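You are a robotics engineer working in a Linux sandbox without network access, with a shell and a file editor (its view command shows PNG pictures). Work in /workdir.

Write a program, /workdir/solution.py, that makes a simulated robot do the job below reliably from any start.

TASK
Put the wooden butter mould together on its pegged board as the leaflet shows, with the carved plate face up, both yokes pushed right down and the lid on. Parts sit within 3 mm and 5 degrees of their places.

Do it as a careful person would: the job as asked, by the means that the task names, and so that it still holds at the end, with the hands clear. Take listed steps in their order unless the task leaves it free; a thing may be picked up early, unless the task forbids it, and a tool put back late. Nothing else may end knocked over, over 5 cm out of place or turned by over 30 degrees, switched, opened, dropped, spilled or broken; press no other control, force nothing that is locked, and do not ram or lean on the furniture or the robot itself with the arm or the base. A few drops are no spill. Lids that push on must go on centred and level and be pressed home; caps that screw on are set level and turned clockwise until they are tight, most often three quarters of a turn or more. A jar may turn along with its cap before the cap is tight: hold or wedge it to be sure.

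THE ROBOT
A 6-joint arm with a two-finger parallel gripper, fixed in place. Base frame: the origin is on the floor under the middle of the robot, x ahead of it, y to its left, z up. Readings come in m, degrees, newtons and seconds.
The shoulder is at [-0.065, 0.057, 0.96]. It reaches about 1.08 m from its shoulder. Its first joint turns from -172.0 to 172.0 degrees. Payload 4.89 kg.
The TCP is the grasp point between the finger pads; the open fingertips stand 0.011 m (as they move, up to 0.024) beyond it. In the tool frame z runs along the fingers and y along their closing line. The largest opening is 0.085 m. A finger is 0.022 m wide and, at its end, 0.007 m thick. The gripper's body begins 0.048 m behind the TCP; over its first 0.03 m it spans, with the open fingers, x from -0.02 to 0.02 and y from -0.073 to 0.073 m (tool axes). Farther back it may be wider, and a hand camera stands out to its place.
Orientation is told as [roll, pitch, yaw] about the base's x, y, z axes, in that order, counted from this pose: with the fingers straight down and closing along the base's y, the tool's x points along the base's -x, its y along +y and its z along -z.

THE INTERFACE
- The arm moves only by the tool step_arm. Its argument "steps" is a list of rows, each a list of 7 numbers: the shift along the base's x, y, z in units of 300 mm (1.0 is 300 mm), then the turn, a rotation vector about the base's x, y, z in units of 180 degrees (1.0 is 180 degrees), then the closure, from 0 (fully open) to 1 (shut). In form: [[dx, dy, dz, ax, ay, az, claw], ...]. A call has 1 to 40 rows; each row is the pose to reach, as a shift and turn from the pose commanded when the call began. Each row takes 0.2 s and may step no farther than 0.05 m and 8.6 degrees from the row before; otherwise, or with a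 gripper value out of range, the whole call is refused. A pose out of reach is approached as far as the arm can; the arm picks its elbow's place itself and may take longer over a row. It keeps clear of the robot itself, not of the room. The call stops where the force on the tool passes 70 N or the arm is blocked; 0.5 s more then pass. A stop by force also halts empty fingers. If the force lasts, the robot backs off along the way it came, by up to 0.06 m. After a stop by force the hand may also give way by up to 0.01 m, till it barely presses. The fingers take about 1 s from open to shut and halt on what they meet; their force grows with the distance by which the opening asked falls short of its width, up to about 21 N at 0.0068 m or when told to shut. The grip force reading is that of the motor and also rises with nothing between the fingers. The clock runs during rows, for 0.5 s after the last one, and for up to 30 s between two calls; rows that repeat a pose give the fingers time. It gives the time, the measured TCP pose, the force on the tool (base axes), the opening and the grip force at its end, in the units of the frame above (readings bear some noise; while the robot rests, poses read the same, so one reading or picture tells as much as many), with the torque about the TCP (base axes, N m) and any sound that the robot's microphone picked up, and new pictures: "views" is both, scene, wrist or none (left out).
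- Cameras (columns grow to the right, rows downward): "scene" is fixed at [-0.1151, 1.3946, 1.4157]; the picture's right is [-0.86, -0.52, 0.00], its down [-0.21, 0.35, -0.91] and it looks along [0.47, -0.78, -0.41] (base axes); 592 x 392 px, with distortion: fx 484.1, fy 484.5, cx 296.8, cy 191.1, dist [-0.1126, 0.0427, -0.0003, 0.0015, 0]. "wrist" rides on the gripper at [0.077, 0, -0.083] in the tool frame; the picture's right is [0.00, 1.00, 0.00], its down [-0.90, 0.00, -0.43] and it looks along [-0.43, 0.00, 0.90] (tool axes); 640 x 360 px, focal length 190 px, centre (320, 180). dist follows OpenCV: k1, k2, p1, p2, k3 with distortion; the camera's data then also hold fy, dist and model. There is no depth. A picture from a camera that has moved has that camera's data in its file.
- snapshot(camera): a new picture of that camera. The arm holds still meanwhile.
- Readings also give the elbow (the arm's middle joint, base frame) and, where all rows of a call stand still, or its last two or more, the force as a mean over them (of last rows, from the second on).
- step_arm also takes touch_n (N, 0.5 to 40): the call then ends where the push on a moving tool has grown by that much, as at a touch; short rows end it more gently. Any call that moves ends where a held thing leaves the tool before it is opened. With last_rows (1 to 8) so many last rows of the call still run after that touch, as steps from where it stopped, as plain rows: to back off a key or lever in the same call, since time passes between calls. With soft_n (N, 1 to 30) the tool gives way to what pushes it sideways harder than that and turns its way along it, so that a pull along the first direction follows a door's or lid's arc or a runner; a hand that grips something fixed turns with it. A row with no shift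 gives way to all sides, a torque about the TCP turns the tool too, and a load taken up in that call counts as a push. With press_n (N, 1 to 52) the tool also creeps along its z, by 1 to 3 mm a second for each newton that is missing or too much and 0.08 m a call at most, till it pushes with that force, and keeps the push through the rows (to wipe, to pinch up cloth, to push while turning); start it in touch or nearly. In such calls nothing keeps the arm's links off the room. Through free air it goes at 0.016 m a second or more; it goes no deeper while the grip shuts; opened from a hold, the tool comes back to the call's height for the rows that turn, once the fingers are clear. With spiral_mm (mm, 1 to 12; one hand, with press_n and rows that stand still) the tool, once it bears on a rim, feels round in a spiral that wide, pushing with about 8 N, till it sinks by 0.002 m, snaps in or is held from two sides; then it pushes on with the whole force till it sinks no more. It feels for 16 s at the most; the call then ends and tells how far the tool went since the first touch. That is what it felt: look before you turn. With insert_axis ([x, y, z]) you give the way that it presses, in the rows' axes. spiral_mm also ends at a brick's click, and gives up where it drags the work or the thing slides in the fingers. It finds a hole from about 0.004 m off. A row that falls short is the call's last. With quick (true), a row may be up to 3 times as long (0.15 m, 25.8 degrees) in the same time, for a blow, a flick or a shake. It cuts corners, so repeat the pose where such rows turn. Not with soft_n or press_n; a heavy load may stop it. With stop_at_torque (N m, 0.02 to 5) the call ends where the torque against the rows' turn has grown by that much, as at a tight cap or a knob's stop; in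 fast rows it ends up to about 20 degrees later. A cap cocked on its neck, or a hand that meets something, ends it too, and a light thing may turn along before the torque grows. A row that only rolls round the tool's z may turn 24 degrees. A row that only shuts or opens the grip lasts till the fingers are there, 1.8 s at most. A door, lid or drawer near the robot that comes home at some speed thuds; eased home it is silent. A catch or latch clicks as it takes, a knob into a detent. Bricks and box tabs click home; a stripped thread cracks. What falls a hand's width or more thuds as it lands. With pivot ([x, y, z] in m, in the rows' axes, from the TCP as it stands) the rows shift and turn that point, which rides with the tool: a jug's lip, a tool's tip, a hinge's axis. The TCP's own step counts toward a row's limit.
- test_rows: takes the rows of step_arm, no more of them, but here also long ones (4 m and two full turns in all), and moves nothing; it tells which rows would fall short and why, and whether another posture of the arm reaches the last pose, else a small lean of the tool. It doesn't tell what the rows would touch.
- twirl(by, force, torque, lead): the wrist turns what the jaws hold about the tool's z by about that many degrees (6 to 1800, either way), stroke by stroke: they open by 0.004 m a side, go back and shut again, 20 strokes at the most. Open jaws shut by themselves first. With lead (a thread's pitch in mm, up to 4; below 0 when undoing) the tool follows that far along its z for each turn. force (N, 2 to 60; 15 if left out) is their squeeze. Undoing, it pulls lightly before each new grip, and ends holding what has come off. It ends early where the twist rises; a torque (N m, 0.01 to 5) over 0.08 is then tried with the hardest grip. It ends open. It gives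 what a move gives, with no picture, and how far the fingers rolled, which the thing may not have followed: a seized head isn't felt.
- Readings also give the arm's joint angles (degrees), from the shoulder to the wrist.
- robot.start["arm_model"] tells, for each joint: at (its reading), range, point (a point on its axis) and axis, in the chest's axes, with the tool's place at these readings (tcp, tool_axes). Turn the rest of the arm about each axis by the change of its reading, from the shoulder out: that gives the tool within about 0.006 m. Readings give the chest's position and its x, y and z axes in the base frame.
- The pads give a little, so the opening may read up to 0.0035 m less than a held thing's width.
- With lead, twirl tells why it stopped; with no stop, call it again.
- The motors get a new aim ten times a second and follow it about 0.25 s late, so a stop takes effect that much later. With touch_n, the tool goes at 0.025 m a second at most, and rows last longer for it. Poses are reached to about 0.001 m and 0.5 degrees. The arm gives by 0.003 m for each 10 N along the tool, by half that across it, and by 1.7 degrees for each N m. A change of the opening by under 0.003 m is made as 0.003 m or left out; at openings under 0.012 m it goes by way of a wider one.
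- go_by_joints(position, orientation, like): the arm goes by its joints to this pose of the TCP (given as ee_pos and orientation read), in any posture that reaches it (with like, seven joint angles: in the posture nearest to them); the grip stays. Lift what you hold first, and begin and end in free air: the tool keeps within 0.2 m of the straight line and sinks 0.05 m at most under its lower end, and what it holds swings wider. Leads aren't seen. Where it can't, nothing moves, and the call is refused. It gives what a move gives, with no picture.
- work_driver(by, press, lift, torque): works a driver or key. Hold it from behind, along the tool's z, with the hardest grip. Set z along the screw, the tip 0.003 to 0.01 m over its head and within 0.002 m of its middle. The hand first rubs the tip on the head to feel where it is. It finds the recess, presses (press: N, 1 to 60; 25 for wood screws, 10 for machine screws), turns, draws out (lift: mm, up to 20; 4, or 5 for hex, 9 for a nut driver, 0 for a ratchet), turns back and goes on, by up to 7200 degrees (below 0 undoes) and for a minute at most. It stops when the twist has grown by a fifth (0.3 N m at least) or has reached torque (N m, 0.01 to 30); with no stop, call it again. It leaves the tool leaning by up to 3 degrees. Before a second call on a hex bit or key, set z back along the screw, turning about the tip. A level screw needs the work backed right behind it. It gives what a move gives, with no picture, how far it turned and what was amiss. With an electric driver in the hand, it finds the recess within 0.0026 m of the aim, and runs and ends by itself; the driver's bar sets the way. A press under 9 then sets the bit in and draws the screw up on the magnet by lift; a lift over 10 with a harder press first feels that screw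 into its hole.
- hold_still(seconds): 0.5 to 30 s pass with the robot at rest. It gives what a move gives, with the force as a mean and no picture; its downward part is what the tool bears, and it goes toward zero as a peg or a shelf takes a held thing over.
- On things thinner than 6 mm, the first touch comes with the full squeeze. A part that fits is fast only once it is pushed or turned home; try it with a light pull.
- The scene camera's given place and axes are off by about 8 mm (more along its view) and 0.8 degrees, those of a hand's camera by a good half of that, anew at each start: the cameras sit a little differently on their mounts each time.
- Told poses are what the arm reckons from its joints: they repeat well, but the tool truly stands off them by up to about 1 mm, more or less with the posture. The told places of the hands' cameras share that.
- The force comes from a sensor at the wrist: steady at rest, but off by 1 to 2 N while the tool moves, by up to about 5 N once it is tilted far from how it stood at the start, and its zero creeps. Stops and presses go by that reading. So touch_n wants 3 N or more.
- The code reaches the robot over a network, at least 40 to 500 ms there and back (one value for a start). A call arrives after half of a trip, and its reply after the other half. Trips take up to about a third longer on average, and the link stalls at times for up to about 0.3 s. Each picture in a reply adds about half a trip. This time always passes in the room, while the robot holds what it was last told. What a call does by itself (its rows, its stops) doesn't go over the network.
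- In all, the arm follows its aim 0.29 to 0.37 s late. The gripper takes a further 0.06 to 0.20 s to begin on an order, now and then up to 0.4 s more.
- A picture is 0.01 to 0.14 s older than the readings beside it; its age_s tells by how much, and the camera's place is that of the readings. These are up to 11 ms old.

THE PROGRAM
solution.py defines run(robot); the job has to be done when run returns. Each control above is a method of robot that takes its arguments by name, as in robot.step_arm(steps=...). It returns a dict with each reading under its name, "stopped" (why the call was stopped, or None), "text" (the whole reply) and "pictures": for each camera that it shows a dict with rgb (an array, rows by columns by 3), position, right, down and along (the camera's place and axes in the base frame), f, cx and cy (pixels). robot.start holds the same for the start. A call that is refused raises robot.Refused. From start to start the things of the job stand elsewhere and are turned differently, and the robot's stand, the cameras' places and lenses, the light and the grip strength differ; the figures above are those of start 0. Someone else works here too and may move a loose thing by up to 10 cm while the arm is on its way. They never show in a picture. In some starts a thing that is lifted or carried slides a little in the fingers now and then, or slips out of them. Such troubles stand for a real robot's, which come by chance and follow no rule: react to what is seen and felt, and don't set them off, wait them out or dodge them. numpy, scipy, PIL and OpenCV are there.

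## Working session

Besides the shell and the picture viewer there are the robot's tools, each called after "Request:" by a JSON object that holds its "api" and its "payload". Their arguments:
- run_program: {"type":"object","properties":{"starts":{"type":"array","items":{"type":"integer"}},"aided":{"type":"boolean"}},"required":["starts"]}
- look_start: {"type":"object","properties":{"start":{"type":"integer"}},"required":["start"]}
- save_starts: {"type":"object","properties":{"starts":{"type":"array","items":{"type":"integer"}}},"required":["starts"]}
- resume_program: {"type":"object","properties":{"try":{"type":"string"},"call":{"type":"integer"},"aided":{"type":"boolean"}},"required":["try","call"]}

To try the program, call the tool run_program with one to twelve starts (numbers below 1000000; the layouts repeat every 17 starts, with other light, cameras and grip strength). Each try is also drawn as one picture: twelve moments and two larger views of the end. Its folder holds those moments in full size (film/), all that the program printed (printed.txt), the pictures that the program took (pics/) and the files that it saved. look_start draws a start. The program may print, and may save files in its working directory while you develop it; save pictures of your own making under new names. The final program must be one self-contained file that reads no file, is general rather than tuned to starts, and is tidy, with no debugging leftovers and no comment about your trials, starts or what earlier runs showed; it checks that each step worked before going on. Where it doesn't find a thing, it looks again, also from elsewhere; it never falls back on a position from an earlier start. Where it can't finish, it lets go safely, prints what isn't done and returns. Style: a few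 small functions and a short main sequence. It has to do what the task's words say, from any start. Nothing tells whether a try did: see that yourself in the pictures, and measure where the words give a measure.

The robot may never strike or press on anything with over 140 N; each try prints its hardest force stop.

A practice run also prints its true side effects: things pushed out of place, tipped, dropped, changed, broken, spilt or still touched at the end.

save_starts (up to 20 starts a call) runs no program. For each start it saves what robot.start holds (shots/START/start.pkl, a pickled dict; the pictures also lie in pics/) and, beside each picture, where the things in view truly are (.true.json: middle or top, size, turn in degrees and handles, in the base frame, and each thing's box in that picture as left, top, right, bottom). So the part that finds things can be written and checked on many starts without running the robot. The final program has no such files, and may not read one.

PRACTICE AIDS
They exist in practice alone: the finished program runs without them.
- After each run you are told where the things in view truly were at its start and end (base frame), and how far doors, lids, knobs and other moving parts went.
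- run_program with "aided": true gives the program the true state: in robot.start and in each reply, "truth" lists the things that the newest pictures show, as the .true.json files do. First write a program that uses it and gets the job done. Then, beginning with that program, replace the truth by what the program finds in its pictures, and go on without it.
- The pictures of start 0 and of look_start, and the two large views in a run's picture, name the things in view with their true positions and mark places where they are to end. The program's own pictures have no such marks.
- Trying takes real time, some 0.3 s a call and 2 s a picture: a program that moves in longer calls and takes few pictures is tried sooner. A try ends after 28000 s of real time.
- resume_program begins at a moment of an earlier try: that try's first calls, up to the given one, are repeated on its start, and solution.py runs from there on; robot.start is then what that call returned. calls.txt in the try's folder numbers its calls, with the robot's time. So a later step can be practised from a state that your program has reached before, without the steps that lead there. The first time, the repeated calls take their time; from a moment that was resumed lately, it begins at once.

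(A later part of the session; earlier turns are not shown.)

View /workdir/z.png

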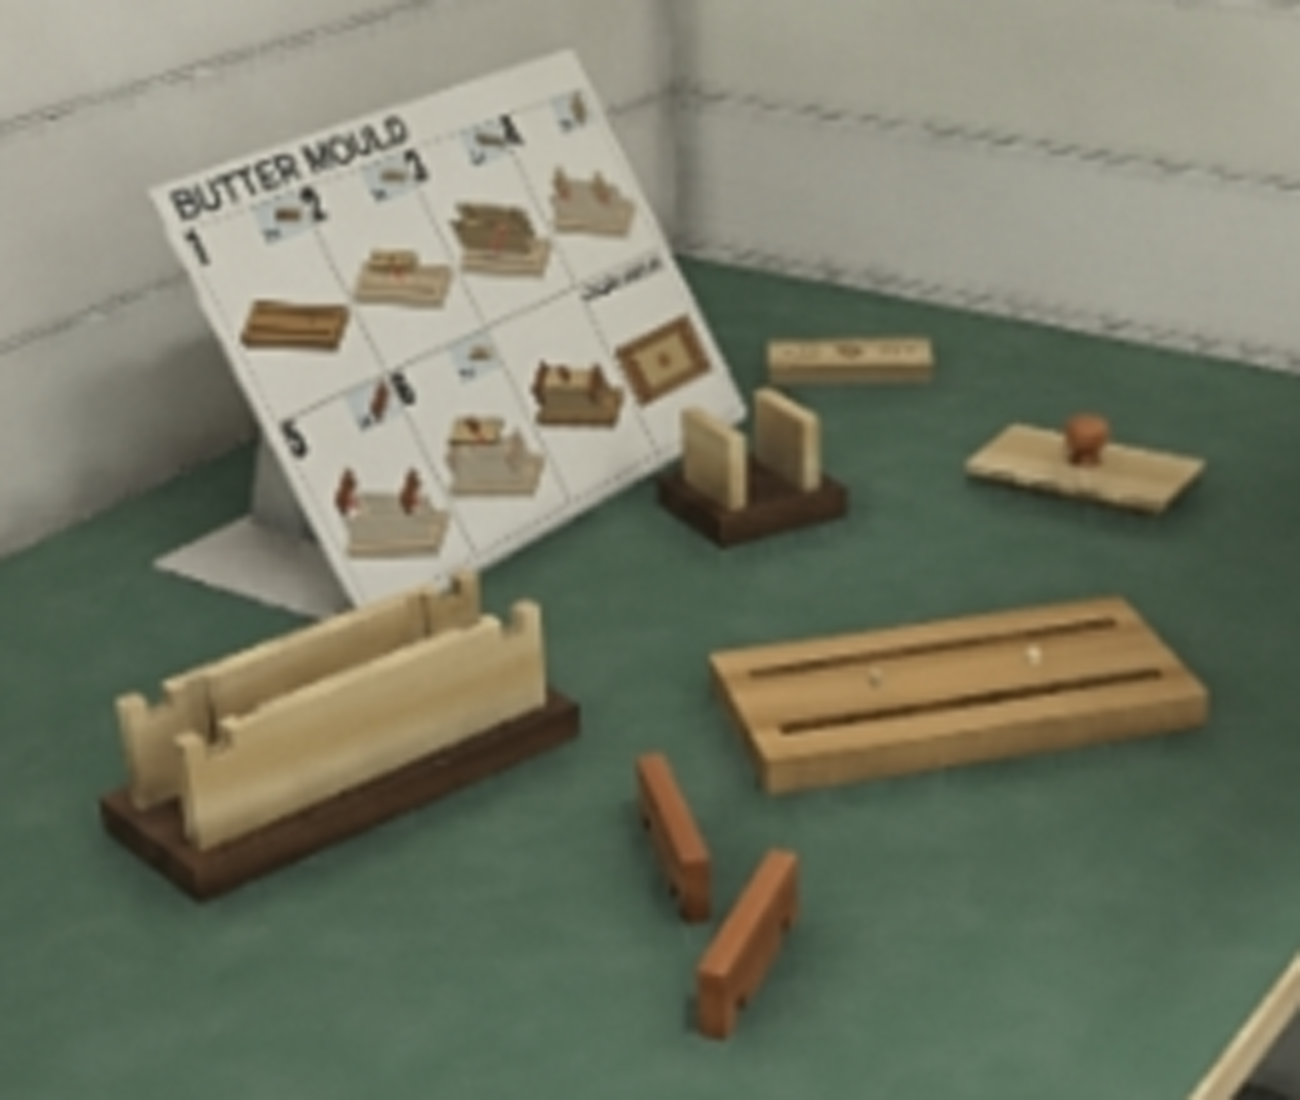

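View /workdir/m0.png

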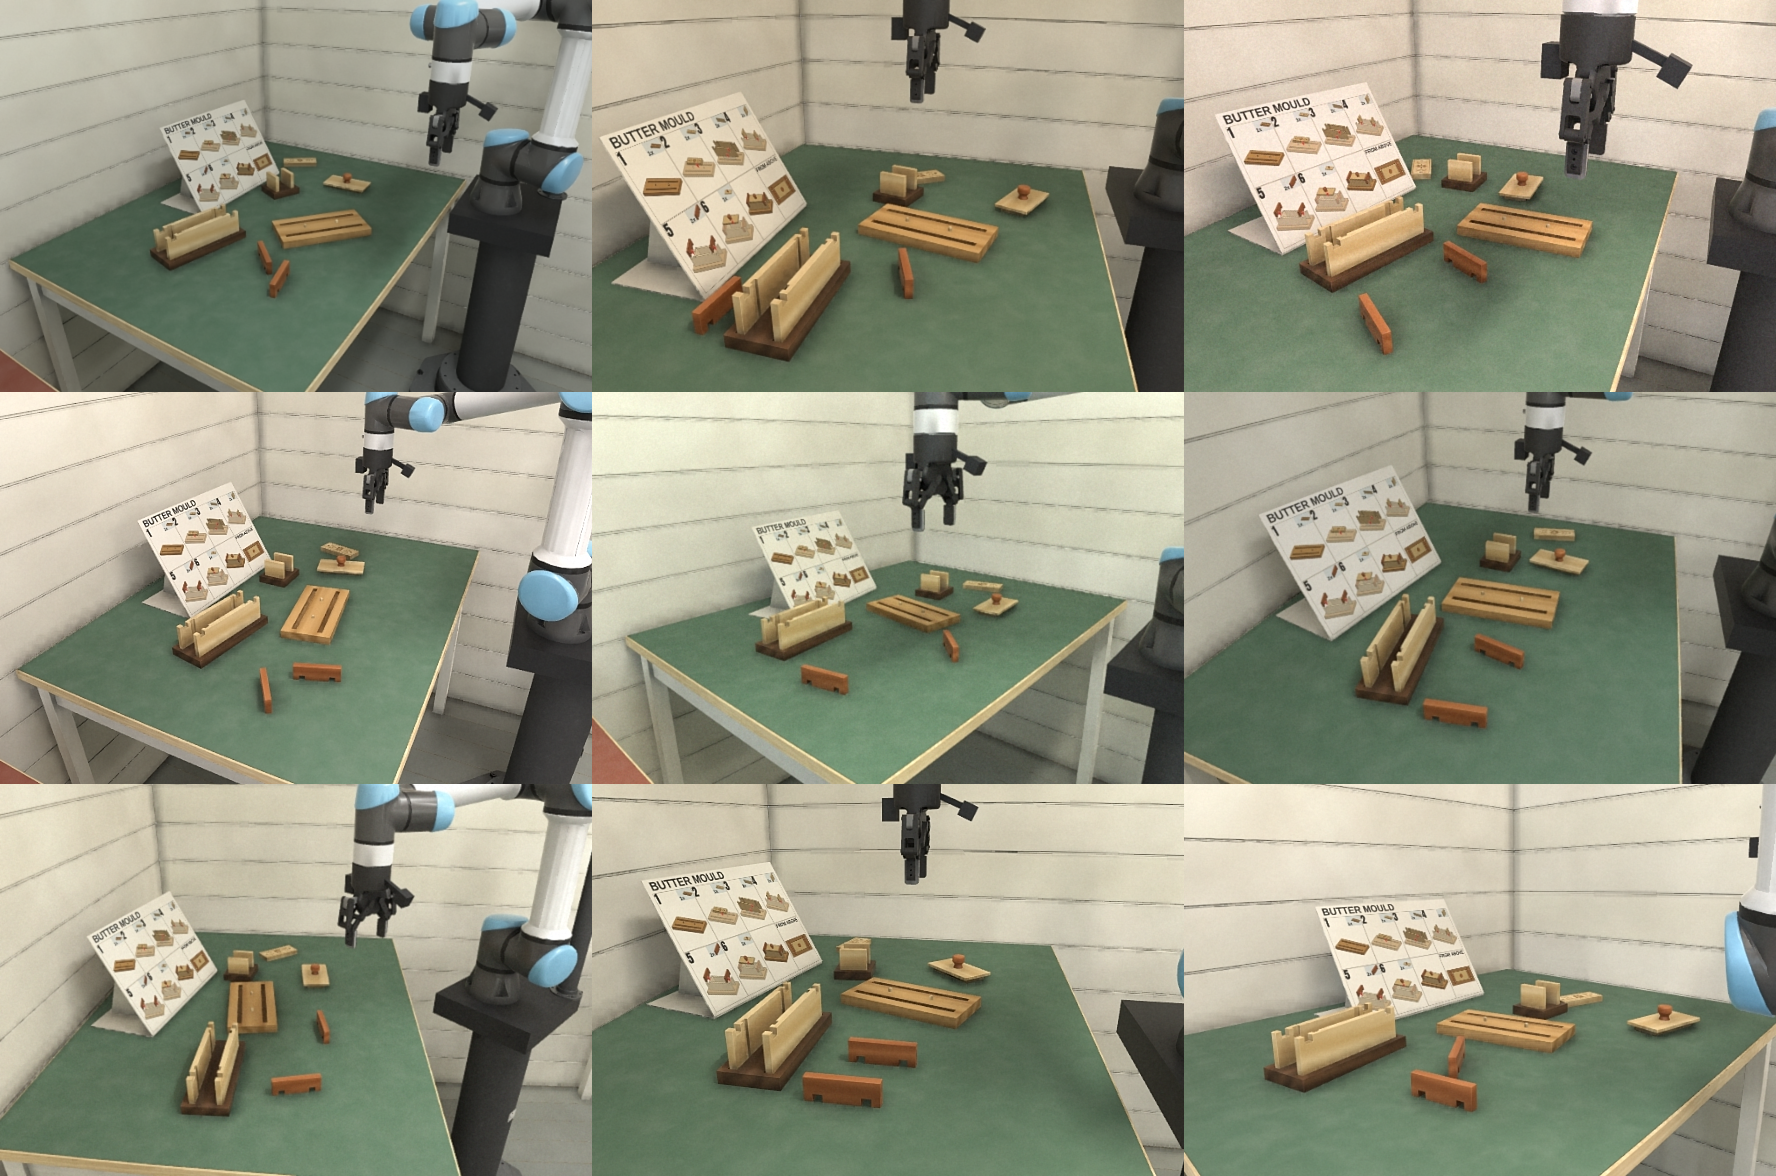

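View /workdir/m1.png

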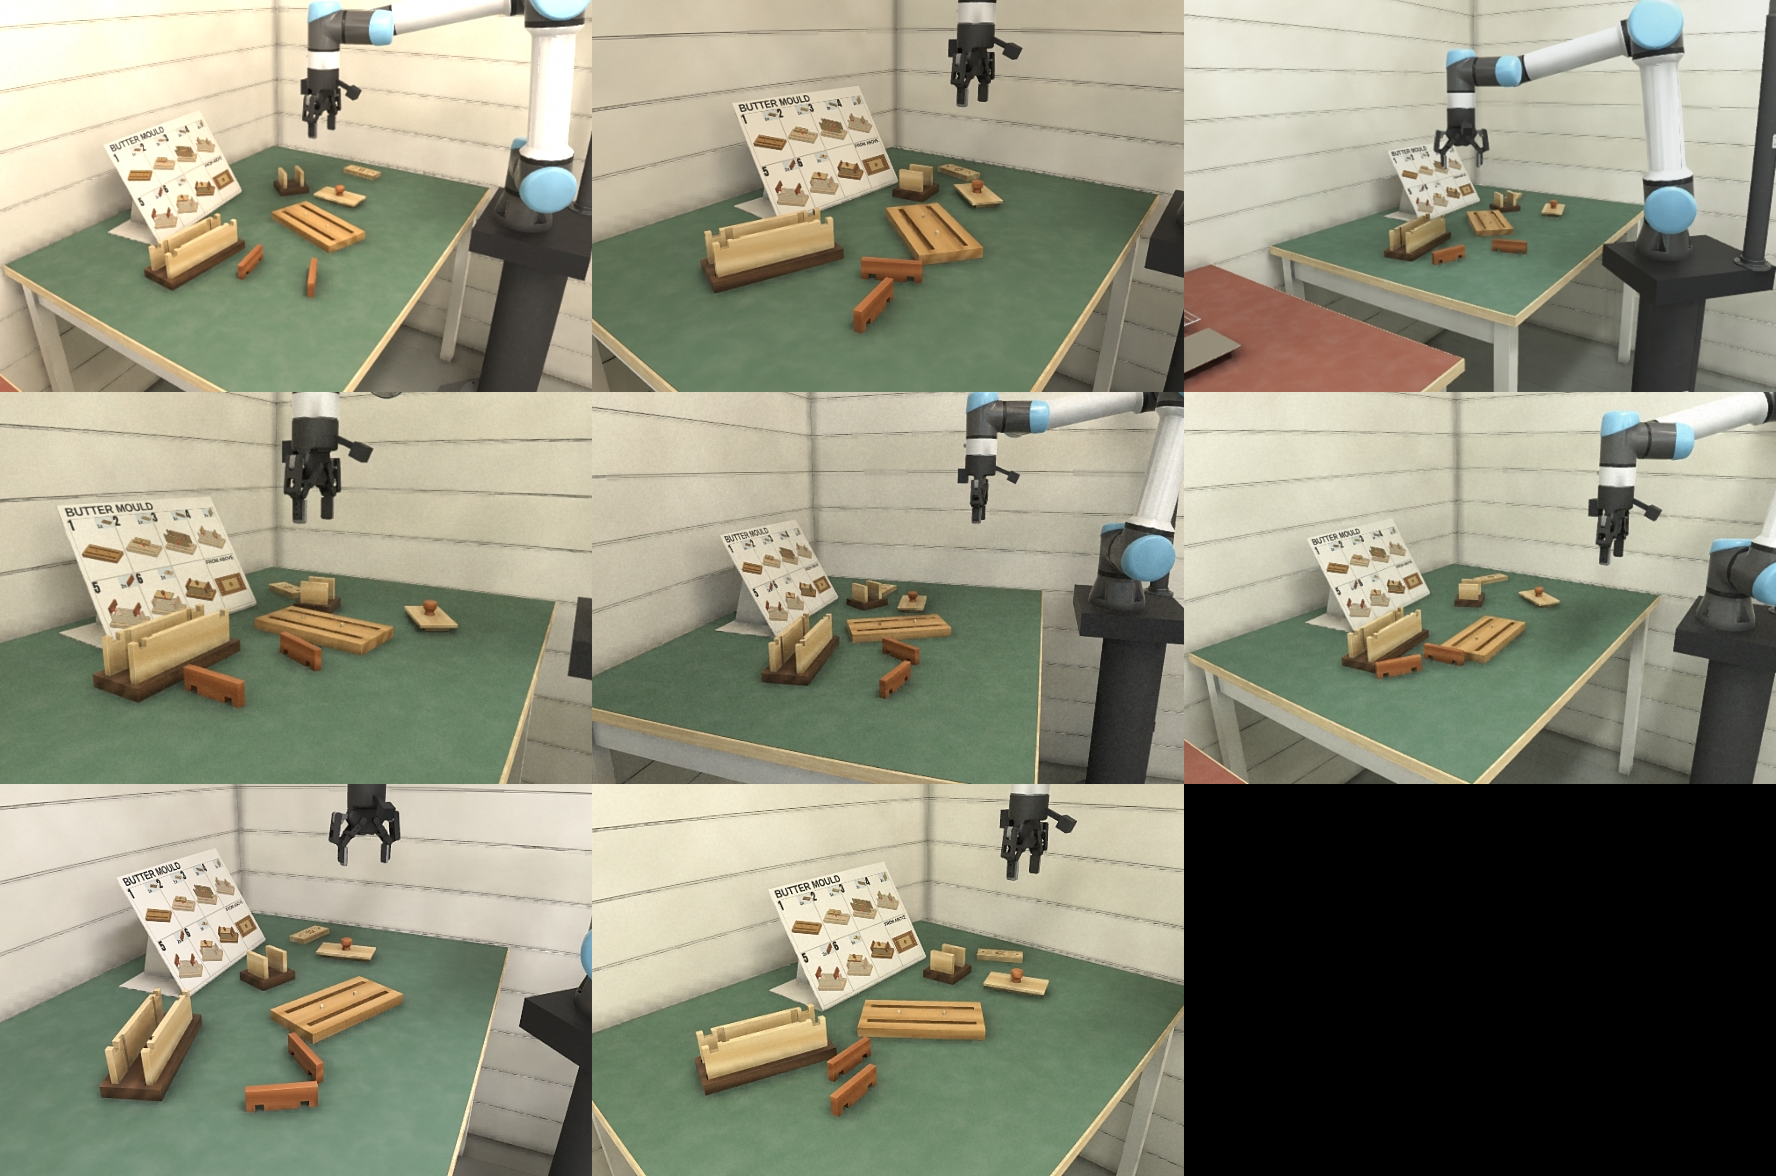

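```bash
cd /workdir; python3 -c "
import json,pickle,numpy as np
for i in range(17):
    d=pickle.load(open(f'shots/{i}/start.pkl','rb'))
    print('==',i,d['ee_pos'],d['orientation'],d['chest position'],d['joint angles'],'wf',d['pictures']['wrist']['f'], d['pictures']['wrist'].get('dist'), d['arm_model']['point'][0], d['pictures']['scene']['position'])
    t=json.load(open(f'shots/{i}/pics/000_scene.true.json'))['things']
    for x in sorted(t,key=lambda x:x['name']): print('   ',x['name'],x['centre'],x['size'],x['yaw'],x['tilt'],x['foot_top_z'])
"
```

```text
== 0 [0.1243, 0.4618, 1.0879] [0.0, 0.0, 0.0] [0.0001, -0.0001, 0.9602] [65.4, -5.7, 0.0, 103.4, 97.7, 90.0, 65.4] wf 189.5 None [0.06, 0.0, 0.0] [-0.1151  1.3946  1.4157]
    carved plate [0.816, -0.12, 0.748] [0.128, 0.054, 0.016] -146.0 0 [0.74, 0.756]
    locking yoke [0.435, 0.602, 0.759] [0.014, 0.108, 0.038] -166.0 0 [0.74, 0.778]
    locking yoke [0.521, 0.543, 0.759] [0.014, 0.108, 0.038] -132.0 0 [0.74, 0.778]
    long mould side [0.697, 0.573, 0.786] [0.226, 0.012, 0.072] -104.0 0 [0.75, 0.822]
    long mould side [0.753, 0.559, 0.786] [0.226, 0.012, 0.072] 76.0 0 [0.75, 0.822]
    mould board [0.48, 0.317, 0.755] [0.26, 0.13, 0.03] 48.0 0 [0.74, 0.77]
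    mould lid [0.556, -0.007, 0.765] [0.148, 0.08, 0.05] 3.0 0 [0.74, 0.79]
    short mould end [0.748, 0.17, 0.781] [0.012, 0.065, 0.062] -116.0 0 [0.75, 0.812]
    short mould end [0.723, 0.118, 0.781] [0.012, 0.065, 0.062] -116.0 0 [0.75, 0.812]
== 1 [0.5637, 0.3136, 1.0518] [0.0, 0.0, 0.0] [-0.0002, -0.0002, 0.96] [18.9, 12.8, 0.0, 89.0, 101.8, 90.0, 18.8] wf 189.5 None [0.06, 0.0, 0.0] [0.3935 1.1049 1.1826]
    carved plate [0.658, -0.104, 0.748] [0.128, 0.054, 0.016] 38.0 0 [0.74, 0.756]
    locking yoke [0.812, 0.592, 0.759] [0.014, 0.108, 0.038] -1.0 0 [0.74, 0.778]
    locking yoke [0.563, 0.41, 0.759] [0.014, 0.108, 0.038] -159.0 0 [0.74, 0.778]
    long draining holder [0.712, 0.532, 0.751] [0.25, 0.1, 0.022] -89.0 0 [0.74, 0.762]
    long mould side [0.683, 0.532, 0.786] [0.226, 0.012, 0.072] -89.0 0 [0.75, 0.822]
    long mould side [0.741, 0.533, 0.786] [0.226, 0.012, 0.072] 91.0 0 [0.75, 0.822]
    mould board [0.564, 0.219, 0.755] [0.26, 0.13, 0.03] -11.0 0 [0.74, 0.77]
    mould lid [0.38, -0.006, 0.765] [0.148, 0.08, 0.05] -110.0 0 [0.74, 0.79]
    short draining holder [0.677, 0.038, 0.751] [0.1, 0.09, 0.022] -103.0 0 [0.74, 0.762]
    short mould end [0.684, 0.066, 0.781] [0.012, 0.065, 0.062] -103.0 0 [0.75, 0.812]
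    short mould end [0.671, 0.01, 0.781] [0.012, 0.065, 0.062] -103.0 0 [0.75, 0.812]
== 2 [0.3269, 0.525, 1.0431] [0.0, 0.0, 0.0] [-0.0, -0.0001, 0.96] [49.9, 12.5, 0.0, 90.7, 103.1, 90.0, 49.9] wf 189.5 None [0.06, 0.0, 0.0] [0.1987 1.0699 1.2195]
    carved plate [0.933, -0.067, 0.748] [0.128, 0.054, 0.016] 120.0 0 [0.74, 0.756]
    locking yoke [0.608, 0.578, 0.759] [0.014, 0.108, 0.038] -124.0 0 [0.74, 0.778]
    locking yoke [0.571, 0.358, 0.759] [0.014, 0.108, 0.038] -113.0 0 [0.74, 0.778]
    long mould side [0.731, 0.4, 0.786] [0.226, 0.012, 0.072] -103.0 0 [0.75, 0.822]
    long mould side [0.787, 0.387, 0.786] [0.226, 0.012, 0.072] 77.0 0 [0.75, 0.822]
    mould board [0.526, 0.165, 0.755] [0.26, 0.13, 0.03] 4.0 0 [0.74, 0.77]
    mould lid [0.619, -0.05, 0.765] [0.148, 0.08, 0.05] -83.0 0 [0.74, 0.79]
    short mould end [0.775, -0.008, 0.781] [0.012, 0.065, 0.062] -86.0 0 [0.75, 0.812]
    short mould end [0.779, -0.066, 0.781] [0.012, 0.065, 0.062] -86.0 0 [0.75, 0.812]
== 3 [0.5594, -0.0288, 1.0338] [-0.1, 0.1, 0.0] [0.0, -0.0, 0.9601] [-18.8, 0.8, 0.0, 105.4, 106.1, 90.1, -18.8] wf 189.5 None [0.06, 0.0, 0.0] [0.2034 1.1667 1.4394]
    carved plate [0.766, -0.317, 0.748] [0.128, 0.054, 0.016] -15.0 0 [0.74, 0.756]
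    locking yoke [0.629, 0.464, 0.759] [0.014, 0.108, 0.038] 35.0 0 [0.74, 0.778]
    locking yoke [0.553, 0.362, 0.759] [0.014, 0.108, 0.038] 109.0 0 [0.74, 0.778]
    long mould side [0.814, 0.318, 0.786] [0.226, 0.012, 0.072] -100.0 0 [0.75, 0.822]
    long mould side [0.871, 0.307, 0.786] [0.226, 0.012, 0.072] 80.0 0 [0.75, 0.822]
    mould board [0.665, 0.108, 0.755] [0.26, 0.13, 0.03] 100.0 0 [0.74, 0.77]
    mould lid [0.708, -0.184, 0.765] [0.148, 0.08, 0.05] -165.0 0 [0.74, 0.79]
    short draining holder [0.867, -0.052, 0.751] [0.1, 0.09, 0.022] -91.0 0 [0.74, 0.762]
    short mould end [0.867, -0.023, 0.781] [0.012, 0.065, 0.062] -91.0 0 [0.75, 0.812]
    short mould end [0.866, -0.081, 0.781] [0.012, 0.065, 0.062] -91.0 0 [0.75, 0.812]
== 4 [0.4188, 0.3614, 1.0805] [0.0, -0.1, -0.1] [-0.0001, -0.0, 0.9601] [30.0, 0.6, 0.0, 98.6, 99.3, 90.0, 30.1] wf 189.5 None [0.06, 0.0, 0.0] [-0.0873  1.0531  1.1884]
    carved plate [0.743, -0.362, 0.748] [0.128, 0.054, 0.016] 16.0 0 [0.74, 0.756]
    locking yoke [0.601, 0.48, 0.759] [0.014, 0.108, 0.038] -77.0 0 [0.74, 0.778]
    locking yoke [0.509, 0.168, 0.759] [0.014, 0.108, 0.038] 47.0 0 [0.74, 0.778]
    long mould side [0.806, 0.335, 0.786] [0.226, 0.012, 0.072] -83.0 0 [0.75, 0.822]
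    long mould side [0.863, 0.342, 0.786] [0.226, 0.012, 0.072] 97.0 0 [0.75, 0.822]
    mould board [0.749, 0.019, 0.755] [0.26, 0.13, 0.03] 172.0 0 [0.74, 0.77]
    mould lid [0.587, -0.182, 0.765] [0.148, 0.08, 0.05] -86.0 0 [0.74, 0.79]
    short mould end [0.824, -0.168, 0.781] [0.012, 0.065, 0.062] -83.0 0 [0.75, 0.812]
    short mould end [0.831, -0.226, 0.781] [0.012, 0.065, 0.062] -83.0 0 [0.75, 0.812]
== 5 [0.5969, 0.1314, 1.0122] [0.0, 0.1, -0.1] [0.0, -0.0, 0.96] [-0.3, 8.8, 0.0, 99.8, 108.6, 90.0, -0.2] wf 189.5 None [0.06, 0.0, 0.0] [0.4132 0.972  1.2985]
    carved plate [0.639, -0.298, 0.748] [0.128, 0.054, 0.016] -166.0 0 [0.74, 0.756]
    locking yoke [0.629, 0.517, 0.759] [0.014, 0.108, 0.038] 100.0 0 [0.74, 0.778]
    locking yoke [0.614, 0.334, 0.759] [0.014, 0.108, 0.038] 78.0 0 [0.74, 0.778]
    long draining holder [0.793, 0.401, 0.751] [0.25, 0.1, 0.022] -80.0 0 [0.74, 0.762]
    long mould side [0.765, 0.396, 0.786] [0.226, 0.012, 0.072] -80.0 0 [0.75, 0.822]
    long mould side [0.822, 0.406, 0.786] [0.226, 0.012, 0.072] 100.0 0 [0.75, 0.822]
    mould board [0.67, 0.144, 0.755] [0.26, 0.13, 0.03] 4.0 0 [0.74, 0.77]
    mould lid [0.582, -0.102, 0.765] [0.148, 0.08, 0.05] -9.0 0 [0.74, 0.79]
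    short draining holder [0.744, -0.069, 0.751] [0.1, 0.09, 0.022] -92.0 0 [0.74, 0.762]
    short mould end [0.745, -0.04, 0.781] [0.012, 0.065, 0.062] -92.0 0 [0.75, 0.812]
    short mould end [0.743, -0.098, 0.781] [0.012, 0.065, 0.062] -92.0 0 [0.75, 0.812]
== 6 [0.1103, 0.5101, 1.0765] [0.1, 0.0, 0.0] [0.0001, -0.0, 0.96] [69.2, 1.1, 0.0, 98.7, 99.9, 90.0, 69.2] wf 189.5 None [0.06, 0.0, 0.0] [-0.4863  1.2149  1.4212]
    carved plate [0.763, 0.216, 0.748] [0.128, 0.054, 0.016] -96.0 0 [0.74, 0.756]
    locking yoke [0.148, 0.662, 0.759] [0.014, 0.108, 0.038] -31.0 0 [0.74, 0.778]
    locking yoke [0.285, 0.452, 0.759] [0.014, 0.108, 0.038] 57.0 0 [0.74, 0.778]
    long mould side [0.279, 0.75, 0.786] [0.226, 0.012, 0.072] -43.0 0 [0.75, 0.822]
    long mould side [0.319, 0.792, 0.786] [0.226, 0.012, 0.072] 137.0 0 [0.75, 0.822]
    mould board [0.508, 0.518, 0.755] [0.26, 0.13, 0.03] 144.0 0 [0.74, 0.77]
    mould lid [0.535, 0.249, 0.765] [0.148, 0.08, 0.05] 141.0 0 [0.74, 0.79]
    short mould end [0.694, 0.435, 0.781] [0.012, 0.065, 0.062] -51.0 0 [0.75, 0.812]
    short mould end [0.73, 0.39, 0.781] [0.012, 0.065, 0.062] -51.0 0 [0.75, 0.812]
== 7 [0.5307, -0.1358, 1.023] [-0.1, 0.0, 0.2] [0.0001, -0.0001, 0.9598] [-31.9, -0.2, 0.0, 108.1, 107.9, 90.1, -32.1] wf 189.5 None [0.06, 0.0, 0.0] [0.4142 0.6403 1.1021]
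    carved plate [0.8, -0.702, 0.748] [0.128, 0.054, 0.016] -101.0 0 [0.74, 0.756]
    locking yoke [0.592, 0.109, 0.759] [0.014, 0.108, 0.038] 92.0 0 [0.74, 0.778]
    locking yoke [0.562, -0.012, 0.759] [0.014, 0.108, 0.038] -90.0 0 [0.74, 0.778]
    long draining holder [0.738, -0.023, 0.751] [0.25, 0.1, 0.022] -89.0 0 [0.74, 0.762]
    long mould side [0.709, -0.024, 0.786] [0.226, 0.012, 0.072] -89.0 0 [0.75, 0.822]
    long mould side [0.767, -0.023, 0.786] [0.226, 0.012, 0.072] 91.0 0 [0.75, 0.822]
    mould board [0.56, -0.268, 0.755] [0.26, 0.13, 0.03] -19.0 0 [0.74, 0.77]
    mould lid [0.477, -0.492, 0.765] [0.148, 0.08, 0.05] -47.0 0 [0.74, 0.79]
    short mould end [0.724, -0.425, 0.781] [0.012, 0.065, 0.062] -84.0 0 [0.75, 0.812]
    short mould end [0.731, -0.482, 0.781] [0.012, 0.065, 0.062] -84.0 0 [0.75, 0.812]
== 8 [0.2911, -0.3331, 1.0125] [0.0, 0.0, 0.0] [0.0001, 0.0001, 0.9599] [-74.5, -12.3, 0.0, 120.2, 107.9, 90.0, -74.6] wf 189.5 None [0.06, 0.0, 0.0] [0.0724 0.6575 1.0529]
    carved plate [0.759, -0.396, 0.748] [0.128, 0.054, 0.016] 74.0 0 [0.74, 0.756]
    locking yoke [0.576, 0.228, 0.759] [0.014, 0.108, 0.038] 103.0 0 [0.74, 0.778]
    locking yoke [0.663, 0.12, 0.759] [0.014, 0.108, 0.038] 39.0 0 [0.74, 0.778]
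    long mould side [0.804, 0.243, 0.786] [0.226, 0.012, 0.072] -76.0 0 [0.75, 0.822]
    long mould side [0.86, 0.257, 0.786] [0.226, 0.012, 0.072] 104.0 0 [0.75, 0.822]
    mould board [0.723, -0.072, 0.755] [0.26, 0.13, 0.03] 14.0 0 [0.74, 0.77]
    mould lid [0.492, -0.328, 0.765] [0.148, 0.08, 0.05] -103.0 0 [0.74, 0.79]
    short mould end [0.768, -0.221, 0.781] [0.012, 0.065, 0.062] -89.0 0 [0.75, 0.812]
    short mould end [0.769, -0.279, 0.781] [0.012, 0.065, 0.062] -89.0 0 [0.75, 0.812]
== 9 [0.5164, 0.2966, 1.0494] [0.0, 0.0, 0.0] [-0.0, -0.0001, 0.9599] [18.8, 6.3, 0.0, 97.1, 103.4, 90.0, 18.8] wf 189.5 None [0.06, 0.0, 0.0] [-0.0487  1.2976  1.3609]
    carved plate [0.647, -0.228, 0.748] [0.128, 0.054, 0.016] 173.0 0 [0.74, 0.756]
    locking yoke [0.428, 0.486, 0.759] [0.014, 0.108, 0.038] 27.0 0 [0.74, 0.778]
    locking yoke [0.589, 0.508, 0.759] [0.014, 0.108, 0.038] 11.0 0 [0.74, 0.778]
    long draining holder [0.721, 0.557, 0.751] [0.25, 0.1, 0.022] -93.0 0 [0.74, 0.762]
    long mould side [0.693, 0.558, 0.786] [0.226, 0.012, 0.072] -93.0 0 [0.75, 0.822]
    long mould side [0.75, 0.555, 0.786] [0.226, 0.012, 0.072] 87.0 0 [0.75, 0.822]
    mould board [0.565, 0.237, 0.755] [0.26, 0.13, 0.03] 160.0 0 [0.74, 0.77]
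    mould lid [0.602, 0.03, 0.765] [0.148, 0.08, 0.05] -3.0 0 [0.74, 0.79]
    short mould end [0.802, 0.059, 0.781] [0.012, 0.065, 0.062] -130.0 0 [0.75, 0.812]
    short mould end [0.765, 0.014, 0.781] [0.012, 0.065, 0.062] -130.0 0 [0.75, 0.812]
== 10 [0.5345, 0.1546, 1.0237] [0.0, 0.1, 0.0] [-0.0, -0.0001, 0.96] [2.5, 1.0, 0.0, 106.7, 107.6, 90.0, 2.4] wf 189.5 None [0.06, 0.0, 0.0] [0.0707 1.0488 1.1596]
    carved plate [0.747, -0.181, 0.748] [0.128, 0.054, 0.016] 163.0 0 [0.74, 0.756]
    locking yoke [0.477, 0.558, 0.759] [0.014, 0.108, 0.038] 11.0 0 [0.74, 0.778]
    locking yoke [0.522, 0.453, 0.759] [0.014, 0.108, 0.038] -62.0 0 [0.74, 0.778]
    long mould side [0.709, 0.552, 0.786] [0.226, 0.012, 0.072] -110.0 0 [0.75, 0.822]
    long mould side [0.763, 0.532, 0.786] [0.226, 0.012, 0.072] 70.0 0 [0.75, 0.822]
    mould board [0.574, 0.249, 0.755] [0.26, 0.13, 0.03] -39.0 0 [0.74, 0.77]
    mould lid [0.599, -0.016, 0.765] [0.148, 0.08, 0.05] 139.0 0 [0.74, 0.79]
    short draining holder [0.748, 0.044, 0.751] [0.1, 0.09, 0.022] -83.0 0 [0.74, 0.762]
    short mould end [0.745, 0.073, 0.781] [0.012, 0.065, 0.062] -83.0 0 [0.75, 0.812]
    short mould end [0.752, 0.015, 0.781] [0.012, 0.065, 0.062] -83.0 0 [0.75, 0.812]
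== 11 [0.2259, 0.5259, 1.0367] [0.1, 0.0, 0.0] [0.0, -0.0, 0.9599] [58.4, 7.6, 0.0, 97.6, 105.3, 89.9, 58.4] wf 189.5 None [0.06, 0.0, 0.0] [-1.055   0.7402  1.2358]
    carved plate [1.014, 0.151, 0.748] [0.128, 0.054, 0.016] -28.0 0 [0.74, 0.756]
    locking yoke [0.288, 0.558, 0.759] [0.014, 0.108, 0.038] 24.0 0 [0.74, 0.778]
    locking yoke [0.321, 0.365, 0.759] [0.014, 0.108, 0.038] -29.0 0 [0.74, 0.778]
    long draining holder [0.433, 0.631, 0.751] [0.25, 0.1, 0.022] -36.0 0 [0.74, 0.762]
    long mould side [0.416, 0.608, 0.786] [0.226, 0.012, 0.072] -36.0 0 [0.75, 0.822]
    long mould side [0.45, 0.655, 0.786] [0.226, 0.012, 0.072] 144.0 0 [0.75, 0.822]
    mould board [0.624, 0.359, 0.755] [0.26, 0.13, 0.03] -3.0 0 [0.74, 0.77]
    mould lid [0.737, 0.064, 0.765] [0.148, 0.08, 0.05] 153.0 0 [0.74, 0.79]
    short mould end [0.829, 0.269, 0.781] [0.012, 0.065, 0.062] -80.0 0 [0.75, 0.812]
    short mould end [0.839, 0.212, 0.781] [0.012, 0.065, 0.062] -80.0 0 [0.75, 0.812]
== 12 [0.5619, 0.3005, 0.9952] [0.0, 0.0, 0.0] [0.0002, -0.0, 0.96] [17.7, 13.8, 0.0, 96.4, 110.2, 90.0, 17.6] wf 189.5 None [0.06, 0.0, 0.0] [0.1792 1.0009 1.0579]
    butter mould leaflet [0.971, 0.257, 0.873] [0.42, 0.193, 0.265] -93.0 0 [0.74, 1.005]
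    carved plate [0.868, -0.099, 0.748] [0.128, 0.054, 0.016] -26.0 0 [0.74, 0.756]
    locking yoke [0.613, 0.504, 0.759] [0.014, 0.108, 0.038] 88.0 0 [0.74, 0.778]
    locking yoke [0.581, 0.314, 0.759] [0.014, 0.108, 0.038] -114.0 0 [0.74, 0.778]
    long draining holder [0.745, 0.456, 0.751] [0.25, 0.1, 0.022] -88.0 0 [0.74, 0.762]
    long mould side [0.716, 0.455, 0.786] [0.226, 0.012, 0.072] -88.0 0 [0.75, 0.822]
    long mould side [0.774, 0.457, 0.786] [0.226, 0.012, 0.072] 92.0 0 [0.75, 0.822]
    mould board [0.622, 0.156, 0.755] [0.26, 0.13, 0.03] -6.0 0 [0.74, 0.77]
    mould lid [0.452, -0.028, 0.765] [0.148, 0.08, 0.05] -58.0 0 [0.74, 0.79]
    short draining holder [0.719, 0.001, 0.751] [0.1, 0.09, 0.022] -78.0 0 [0.74, 0.762]
    short mould end [0.713, 0.029, 0.781] [0.012, 0.065, 0.062] -78.0 0 [0.75, 0.812]
    short mould end [0.725, -0.028, 0.781] [0.012, 0.065, 0.062] -78.0 0 [0.75, 0.812]
== 13 [0.4334, 0.2129, 1.0491] [0.0, 0.0, 0.0] [0.0, 0.0001, 0.96] [11.5, -10.0, 0.0, 112.9, 102.9, 90.0, 11.5] wf 189.5 None [0.06, 0.0, 0.0] [0.2639 1.4453 1.1607]
    carved plate [0.808, -0.149, 0.748] [0.128, 0.054, 0.016] -96.0 0 [0.74, 0.756]
    locking yoke [0.54, 0.58, 0.759] [0.014, 0.108, 0.038] 169.0 0 [0.74, 0.778]
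    locking yoke [0.575, 0.428, 0.759] [0.014, 0.108, 0.038] -119.0 0 [0.74, 0.778]
    long mould side [0.749, 0.506, 0.786] [0.226, 0.012, 0.072] -82.0 0 [0.75, 0.822]
    long mould side [0.807, 0.515, 0.786] [0.226, 0.012, 0.072] 98.0 0 [0.75, 0.822]
    mould board [0.636, 0.244, 0.755] [0.26, 0.13, 0.03] 29.0 0 [0.74, 0.77]
    mould lid [0.658, 0.003, 0.765] [0.148, 0.08, 0.05] -80.0 0 [0.74, 0.79]
    short mould end [0.82, 0.045, 0.781] [0.012, 0.065, 0.062] -121.0 0 [0.75, 0.812]
    short mould end [0.791, -0.005, 0.781] [0.012, 0.065, 0.062] -121.0 0 [0.75, 0.812]
== 14 [0.2722, 0.3642, 1.0233] [0.0, 0.1, 0.1] [0.0001, -0.0001, 0.96] [41.2, -10.2, 0.0, 116.9, 106.6, 89.9, 41.1] wf 189.5 None [0.06, 0.0, 0.0] [-0.0445  1.3712  1.2455]
    carved plate [0.926, -0.181, 0.748] [0.128, 0.054, 0.016] -114.0 0 [0.74, 0.756]
    locking yoke [0.675, 0.619, 0.759] [0.014, 0.108, 0.038] 149.0 0 [0.74, 0.778]
    locking yoke [0.63, 0.507, 0.759] [0.014, 0.108, 0.038] -83.0 0 [0.74, 0.778]
    long mould side [0.763, 0.53, 0.786] [0.226, 0.012, 0.072] -82.0 0 [0.75, 0.822]
    long mould side [0.821, 0.538, 0.786] [0.226, 0.012, 0.072] 98.0 0 [0.75, 0.822]
    mould board [0.615, 0.341, 0.755] [0.26, 0.13, 0.03] 96.0 0 [0.74, 0.77]
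    mould lid [0.648, -0.046, 0.765] [0.148, 0.08, 0.05] -34.0 0 [0.74, 0.79]
    short mould end [0.829, 0.11, 0.781] [0.012, 0.065, 0.062] -64.0 0 [0.75, 0.812]
    short mould end [0.854, 0.058, 0.781] [0.012, 0.065, 0.062] -64.0 0 [0.75, 0.812]
== 15 [0.4119, 0.368, 1.0406] [0.0, 0.0, 0.0] [0.0, -0.0001, 0.9599] [31.0, 1.7, 0.0, 103.4, 105.1, 90.0, 31.0] wf 189.5 None [0.06, 0.0, 0.0] [-0.4896  0.8111  1.2124]
    carved plate [0.816, 0.34, 0.748] [0.128, 0.054, 0.016] -57.0 0 [0.74, 0.756]
    locking yoke [0.081, 0.651, 0.759] [0.014, 0.108, 0.038] 168.0 0 [0.74, 0.778]
    locking yoke [0.172, 0.582, 0.759] [0.014, 0.108, 0.038] 97.0 0 [0.74, 0.778]
    long mould side [0.276, 0.795, 0.786] [0.226, 0.012, 0.072] -23.0 0 [0.75, 0.822]
    long mould side [0.299, 0.848, 0.786] [0.226, 0.012, 0.072] 157.0 0 [0.75, 0.822]
    mould board [0.343, 0.447, 0.755] [0.26, 0.13, 0.03] -69.0 0 [0.74, 0.77]
    mould lid [0.63, 0.303, 0.765] [0.148, 0.08, 0.05] 53.0 0 [0.74, 0.79]
    short draining holder [0.552, 0.544, 0.751] [0.1, 0.09, 0.022] -66.0 0 [0.74, 0.762]
    short mould end [0.54, 0.57, 0.781] [0.012, 0.065, 0.062] -66.0 0 [0.75, 0.812]
    short mould end [0.564, 0.517, 0.781] [0.012, 0.065, 0.062] -66.0 0 [0.75, 0.812]
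== 16 [0.5603, 0.0123, 1.055] [0.0, 0.0, -0.1] [0.0002, -0.0001, 0.96] [-14.1, 0.0, 0.0, 102.9, 103.0, 90.0, -14.0] wf 189.5 None [0.06, 0.0, 0.0] [0.0837 0.9116 1.2474]
    carved plate [0.754, -0.251, 0.748] [0.128, 0.054, 0.016] 29.0 0 [0.74, 0.756]
    locking yoke [0.587, 0.473, 0.759] [0.014, 0.108, 0.038] 10.0 0 [0.74, 0.778]
    locking yoke [0.663, 0.415, 0.759] [0.014, 0.108, 0.038] 8.0 0 [0.74, 0.778]
    long mould side [0.765, 0.521, 0.786] [0.226, 0.012, 0.072] -107.0 0 [0.75, 0.822]
    long mould side [0.82, 0.504, 0.786] [0.226, 0.012, 0.072] 73.0 0 [0.75, 0.822]
    mould board [0.674, 0.197, 0.755] [0.26, 0.13, 0.03] -141.0 0 [0.74, 0.77]
    mould lid [0.612, -0.094, 0.765] [0.148, 0.08, 0.05] -161.0 0 [0.74, 0.79]
    short draining holder [0.793, -0.053, 0.751] [0.1, 0.09, 0.022] -83.0 0 [0.74, 0.762]
    short mould end [0.79, -0.024, 0.781] [0.012, 0.065, 0.062] -83.0 0 [0.75, 0.812]
    short mould end [0.797, -0.081, 0.781] [0.012, 0.065, 0.062] -83.0 0 [0.75, 0.812]
```

Request:
{"api": "look_start", "payload": {"start": 1}}

```text
time_s: 0.0
ee_pos: [0.5637, 0.3136, 1.0518]
orientation: [0.0, 0.0, 0.0]
ft_force: [0.0, 0.0, 0.0]
moment: [0.0, 0.0, 0.0]
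grip_width: 0.0852
grasp_force: 0.1
joint angles: [18.9, 12.8, 0.0, 89.0, 101.8, 90.0, 18.8]
elbow: [0.1471, 0.0371, 1.374]
chest position: [-0.0002, -0.0002, 0.96]
chest axes: [[1.0, 0.0, 0.0], [0.0, 1.0, 0.0], [0.0, 0.0, 1.0]]
pictures: runs/002_start1/pics/000_scene.png, runs/002_start1/pics/000_wrist.png
```

View /workdir/runs/002_start1/pics/000_scene.png

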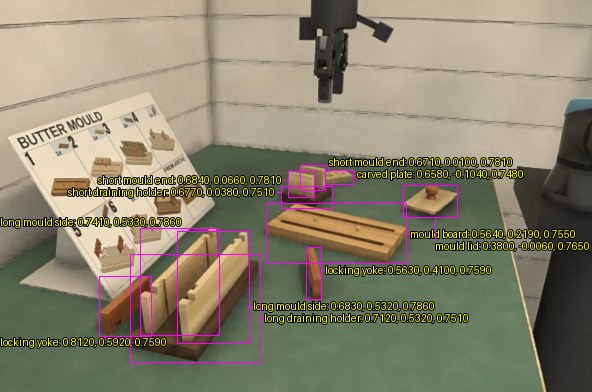

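```bash
cd /workdir; python3 -c "
import cv2,numpy as np,json
ims=[cv2.imread(f'shots/{i}/pics/000_wrist.png') for i in [1,3,5,7,10,12]]
cv2.imwrite('m0.png',np.vstack([np.hstack(ims[2*r:2*r+2]) for r in range(3)]))
for i in range(17):
    t=json.load(open(f'shots/{i}/pics/000_wrist.true.json'))['things']
    print(i,[(x['name'],x['centre'],x['yaw']) for x in t if 'mould ' not in x['name'].replace('mould leaflet','') and 'yoke' not in x['name'] and 'plate' not in x['name']])
"
```

```text
0 []
1 [('long draining holder', [0.712, 0.532, 0.751], -89.0), ('short draining holder', [0.677, 0.038, 0.751], -103.0)]
2 []
3 [('short draining holder', [0.867, -0.052, 0.751], -91.0)]
4 []
5 [('short draining holder', [0.744, -0.069, 0.751], -92.0), ('long draining holder', [0.793, 0.401, 0.751], -80.0)]
6 []
7 [('long draining holder', [0.738, -0.023, 0.751], -89.0)]
8 []
9 [('long draining holder', [0.721, 0.557, 0.751], -93.0)]
10 [('short draining holder', [0.748, 0.044, 0.751], -83.0)]
11 [('long draining holder', [0.433, 0.631, 0.751], -36.0)]
12 [('long draining holder', [0.745, 0.456, 0.751], -88.0), ('short draining holder', [0.719, 0.001, 0.751], -78.0), ('butter mould leaflet', [0.971, 0.257, 0.873], -93.0)]
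13 []
14 []
15 [('short draining holder', [0.552, 0.544, 0.751], -66.0)]
16 [('short draining holder', [0.793, -0.053, 0.751], -83.0)]
```

View /workdir/m0.png

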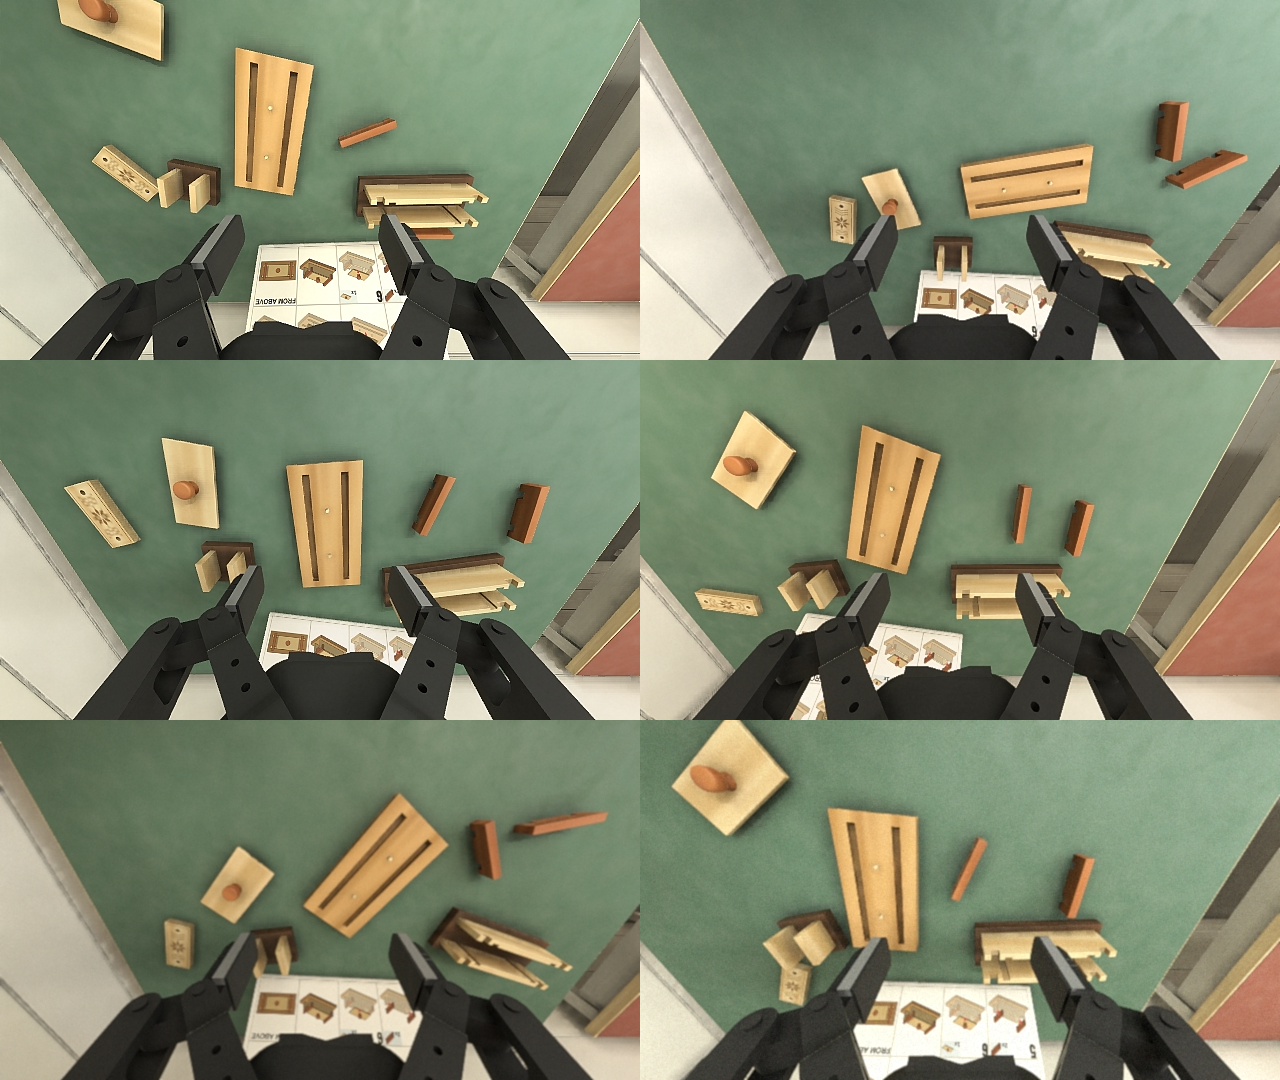

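```bash
mkdir -p /workdir/dev; cd /workdir; cat > dev/base.py <<'EOF'
import numpy as np, cv2, pickle, json
from scipy.spatial.transform import Rotation as Rot
R0 = np.diag([-1., 1., -1.])
def rpy(r,p,y): return Rot.from_euler('xyz',[r,p,y],degrees=True).as_matrix() @ R0
class Arm:
    def __init__(s, robot):
        s.r = robot; s.last = robot.start
        s.p = np.array(robot.start['ee_pos'],float); s.R = rpy(*robot.start['orientation']); s.claw = 0.0
        s.log=[]
    def sync(s):
        s.p = np.array(s.last['ee_pos'],float); s.R = rpy(*s.last['orientation'])
    def go(s, p=None, R=None, claw=None, step=0.045, hold=0, **kw):
        p = s.p if p is None else np.array(p,float); R = s.R if R is None else R
        if claw is not None: s.claw = claw
        d = p - s.p; w = Rot.from_matrix(R @ s.R.T).as_rotvec(degrees=True)
        n = int(max(1, np.ceil(np.linalg.norm(d)/step), np.ceil(np.linalg.norm(w)/8.0)))
        rows = [[*(d*k/n/0.3), *(w*k/n/180), s.claw] for k in range(1,n+1)]
        rows += [rows[-1]]*hold
        s.last = s.r.step_arm(steps=[[float(x) for x in r] for r in rows], **kw)
        s.p, s.R = p, R
        if s.last['stopped']:
            print('stopped', s.last['stopped']); s.sync()
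        return s.last
    def snap(s, tag, cam='wrist'):
        r = s.r.snapshot(camera=cam)
        s.log.append(dict(tag=tag, pic=r['pictures'][cam], ee=s.last['ee_pos'], ori=s.last['orientation'], truth=r.get('truth'), grip=s.last['grip_width']))
        return r
    def save(s): pickle.dump(s.log, open('log.pkl','wb'))
CAM=np.array([0.077,0,-0.083]); ALONG=np.array([-0.4308,0,0.9025])
def view_pose(target, R, dist, up=0.0):
    a = Rot.from_euler('y', up, degrees=True).apply(ALONG)
    return np.array(target) - R @ (a*dist + CAM)
def truth(t, name):
    t = t['things'] if isinstance(t,dict) else t
    return [x for x in t if x['name']==name]
EOF
cat dev/base.py > solution.py; cat >> solution.py <<'EOF'
def run(robot):
    a = Arm(robot)
    T = robot.start['truth']
    print(T)
    # leaflet
    c = np.array([0.971,0.257,0.873]); yaw=-3
    u = Rot.from_euler('z',yaw,degrees=True).as_matrix()
    R = rpy(0,-10,yaw)
    for (dy,dz) in [(0,0),(0.13,0.045),(0.0,0.045),(-0.13,0.045),(-0.13,-0.05),(0,-0.05),(0.13,-0.05)]:
        t = c + u@np.array([dz*0.6-0.0,dy,dz])
        p = view_pose(t,rpy(0,-20,yaw),0.28 if dy==0 and dz==0 else 0.19, 10)
        r=a.go(p,rpy(0,-20,yaw),hold=2); print(p,r['ee_pos'],r['orientation'])
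        a.snap('leaf')
    print(r['text'])
    a.save()
EOF
```

```text
(no output)
```

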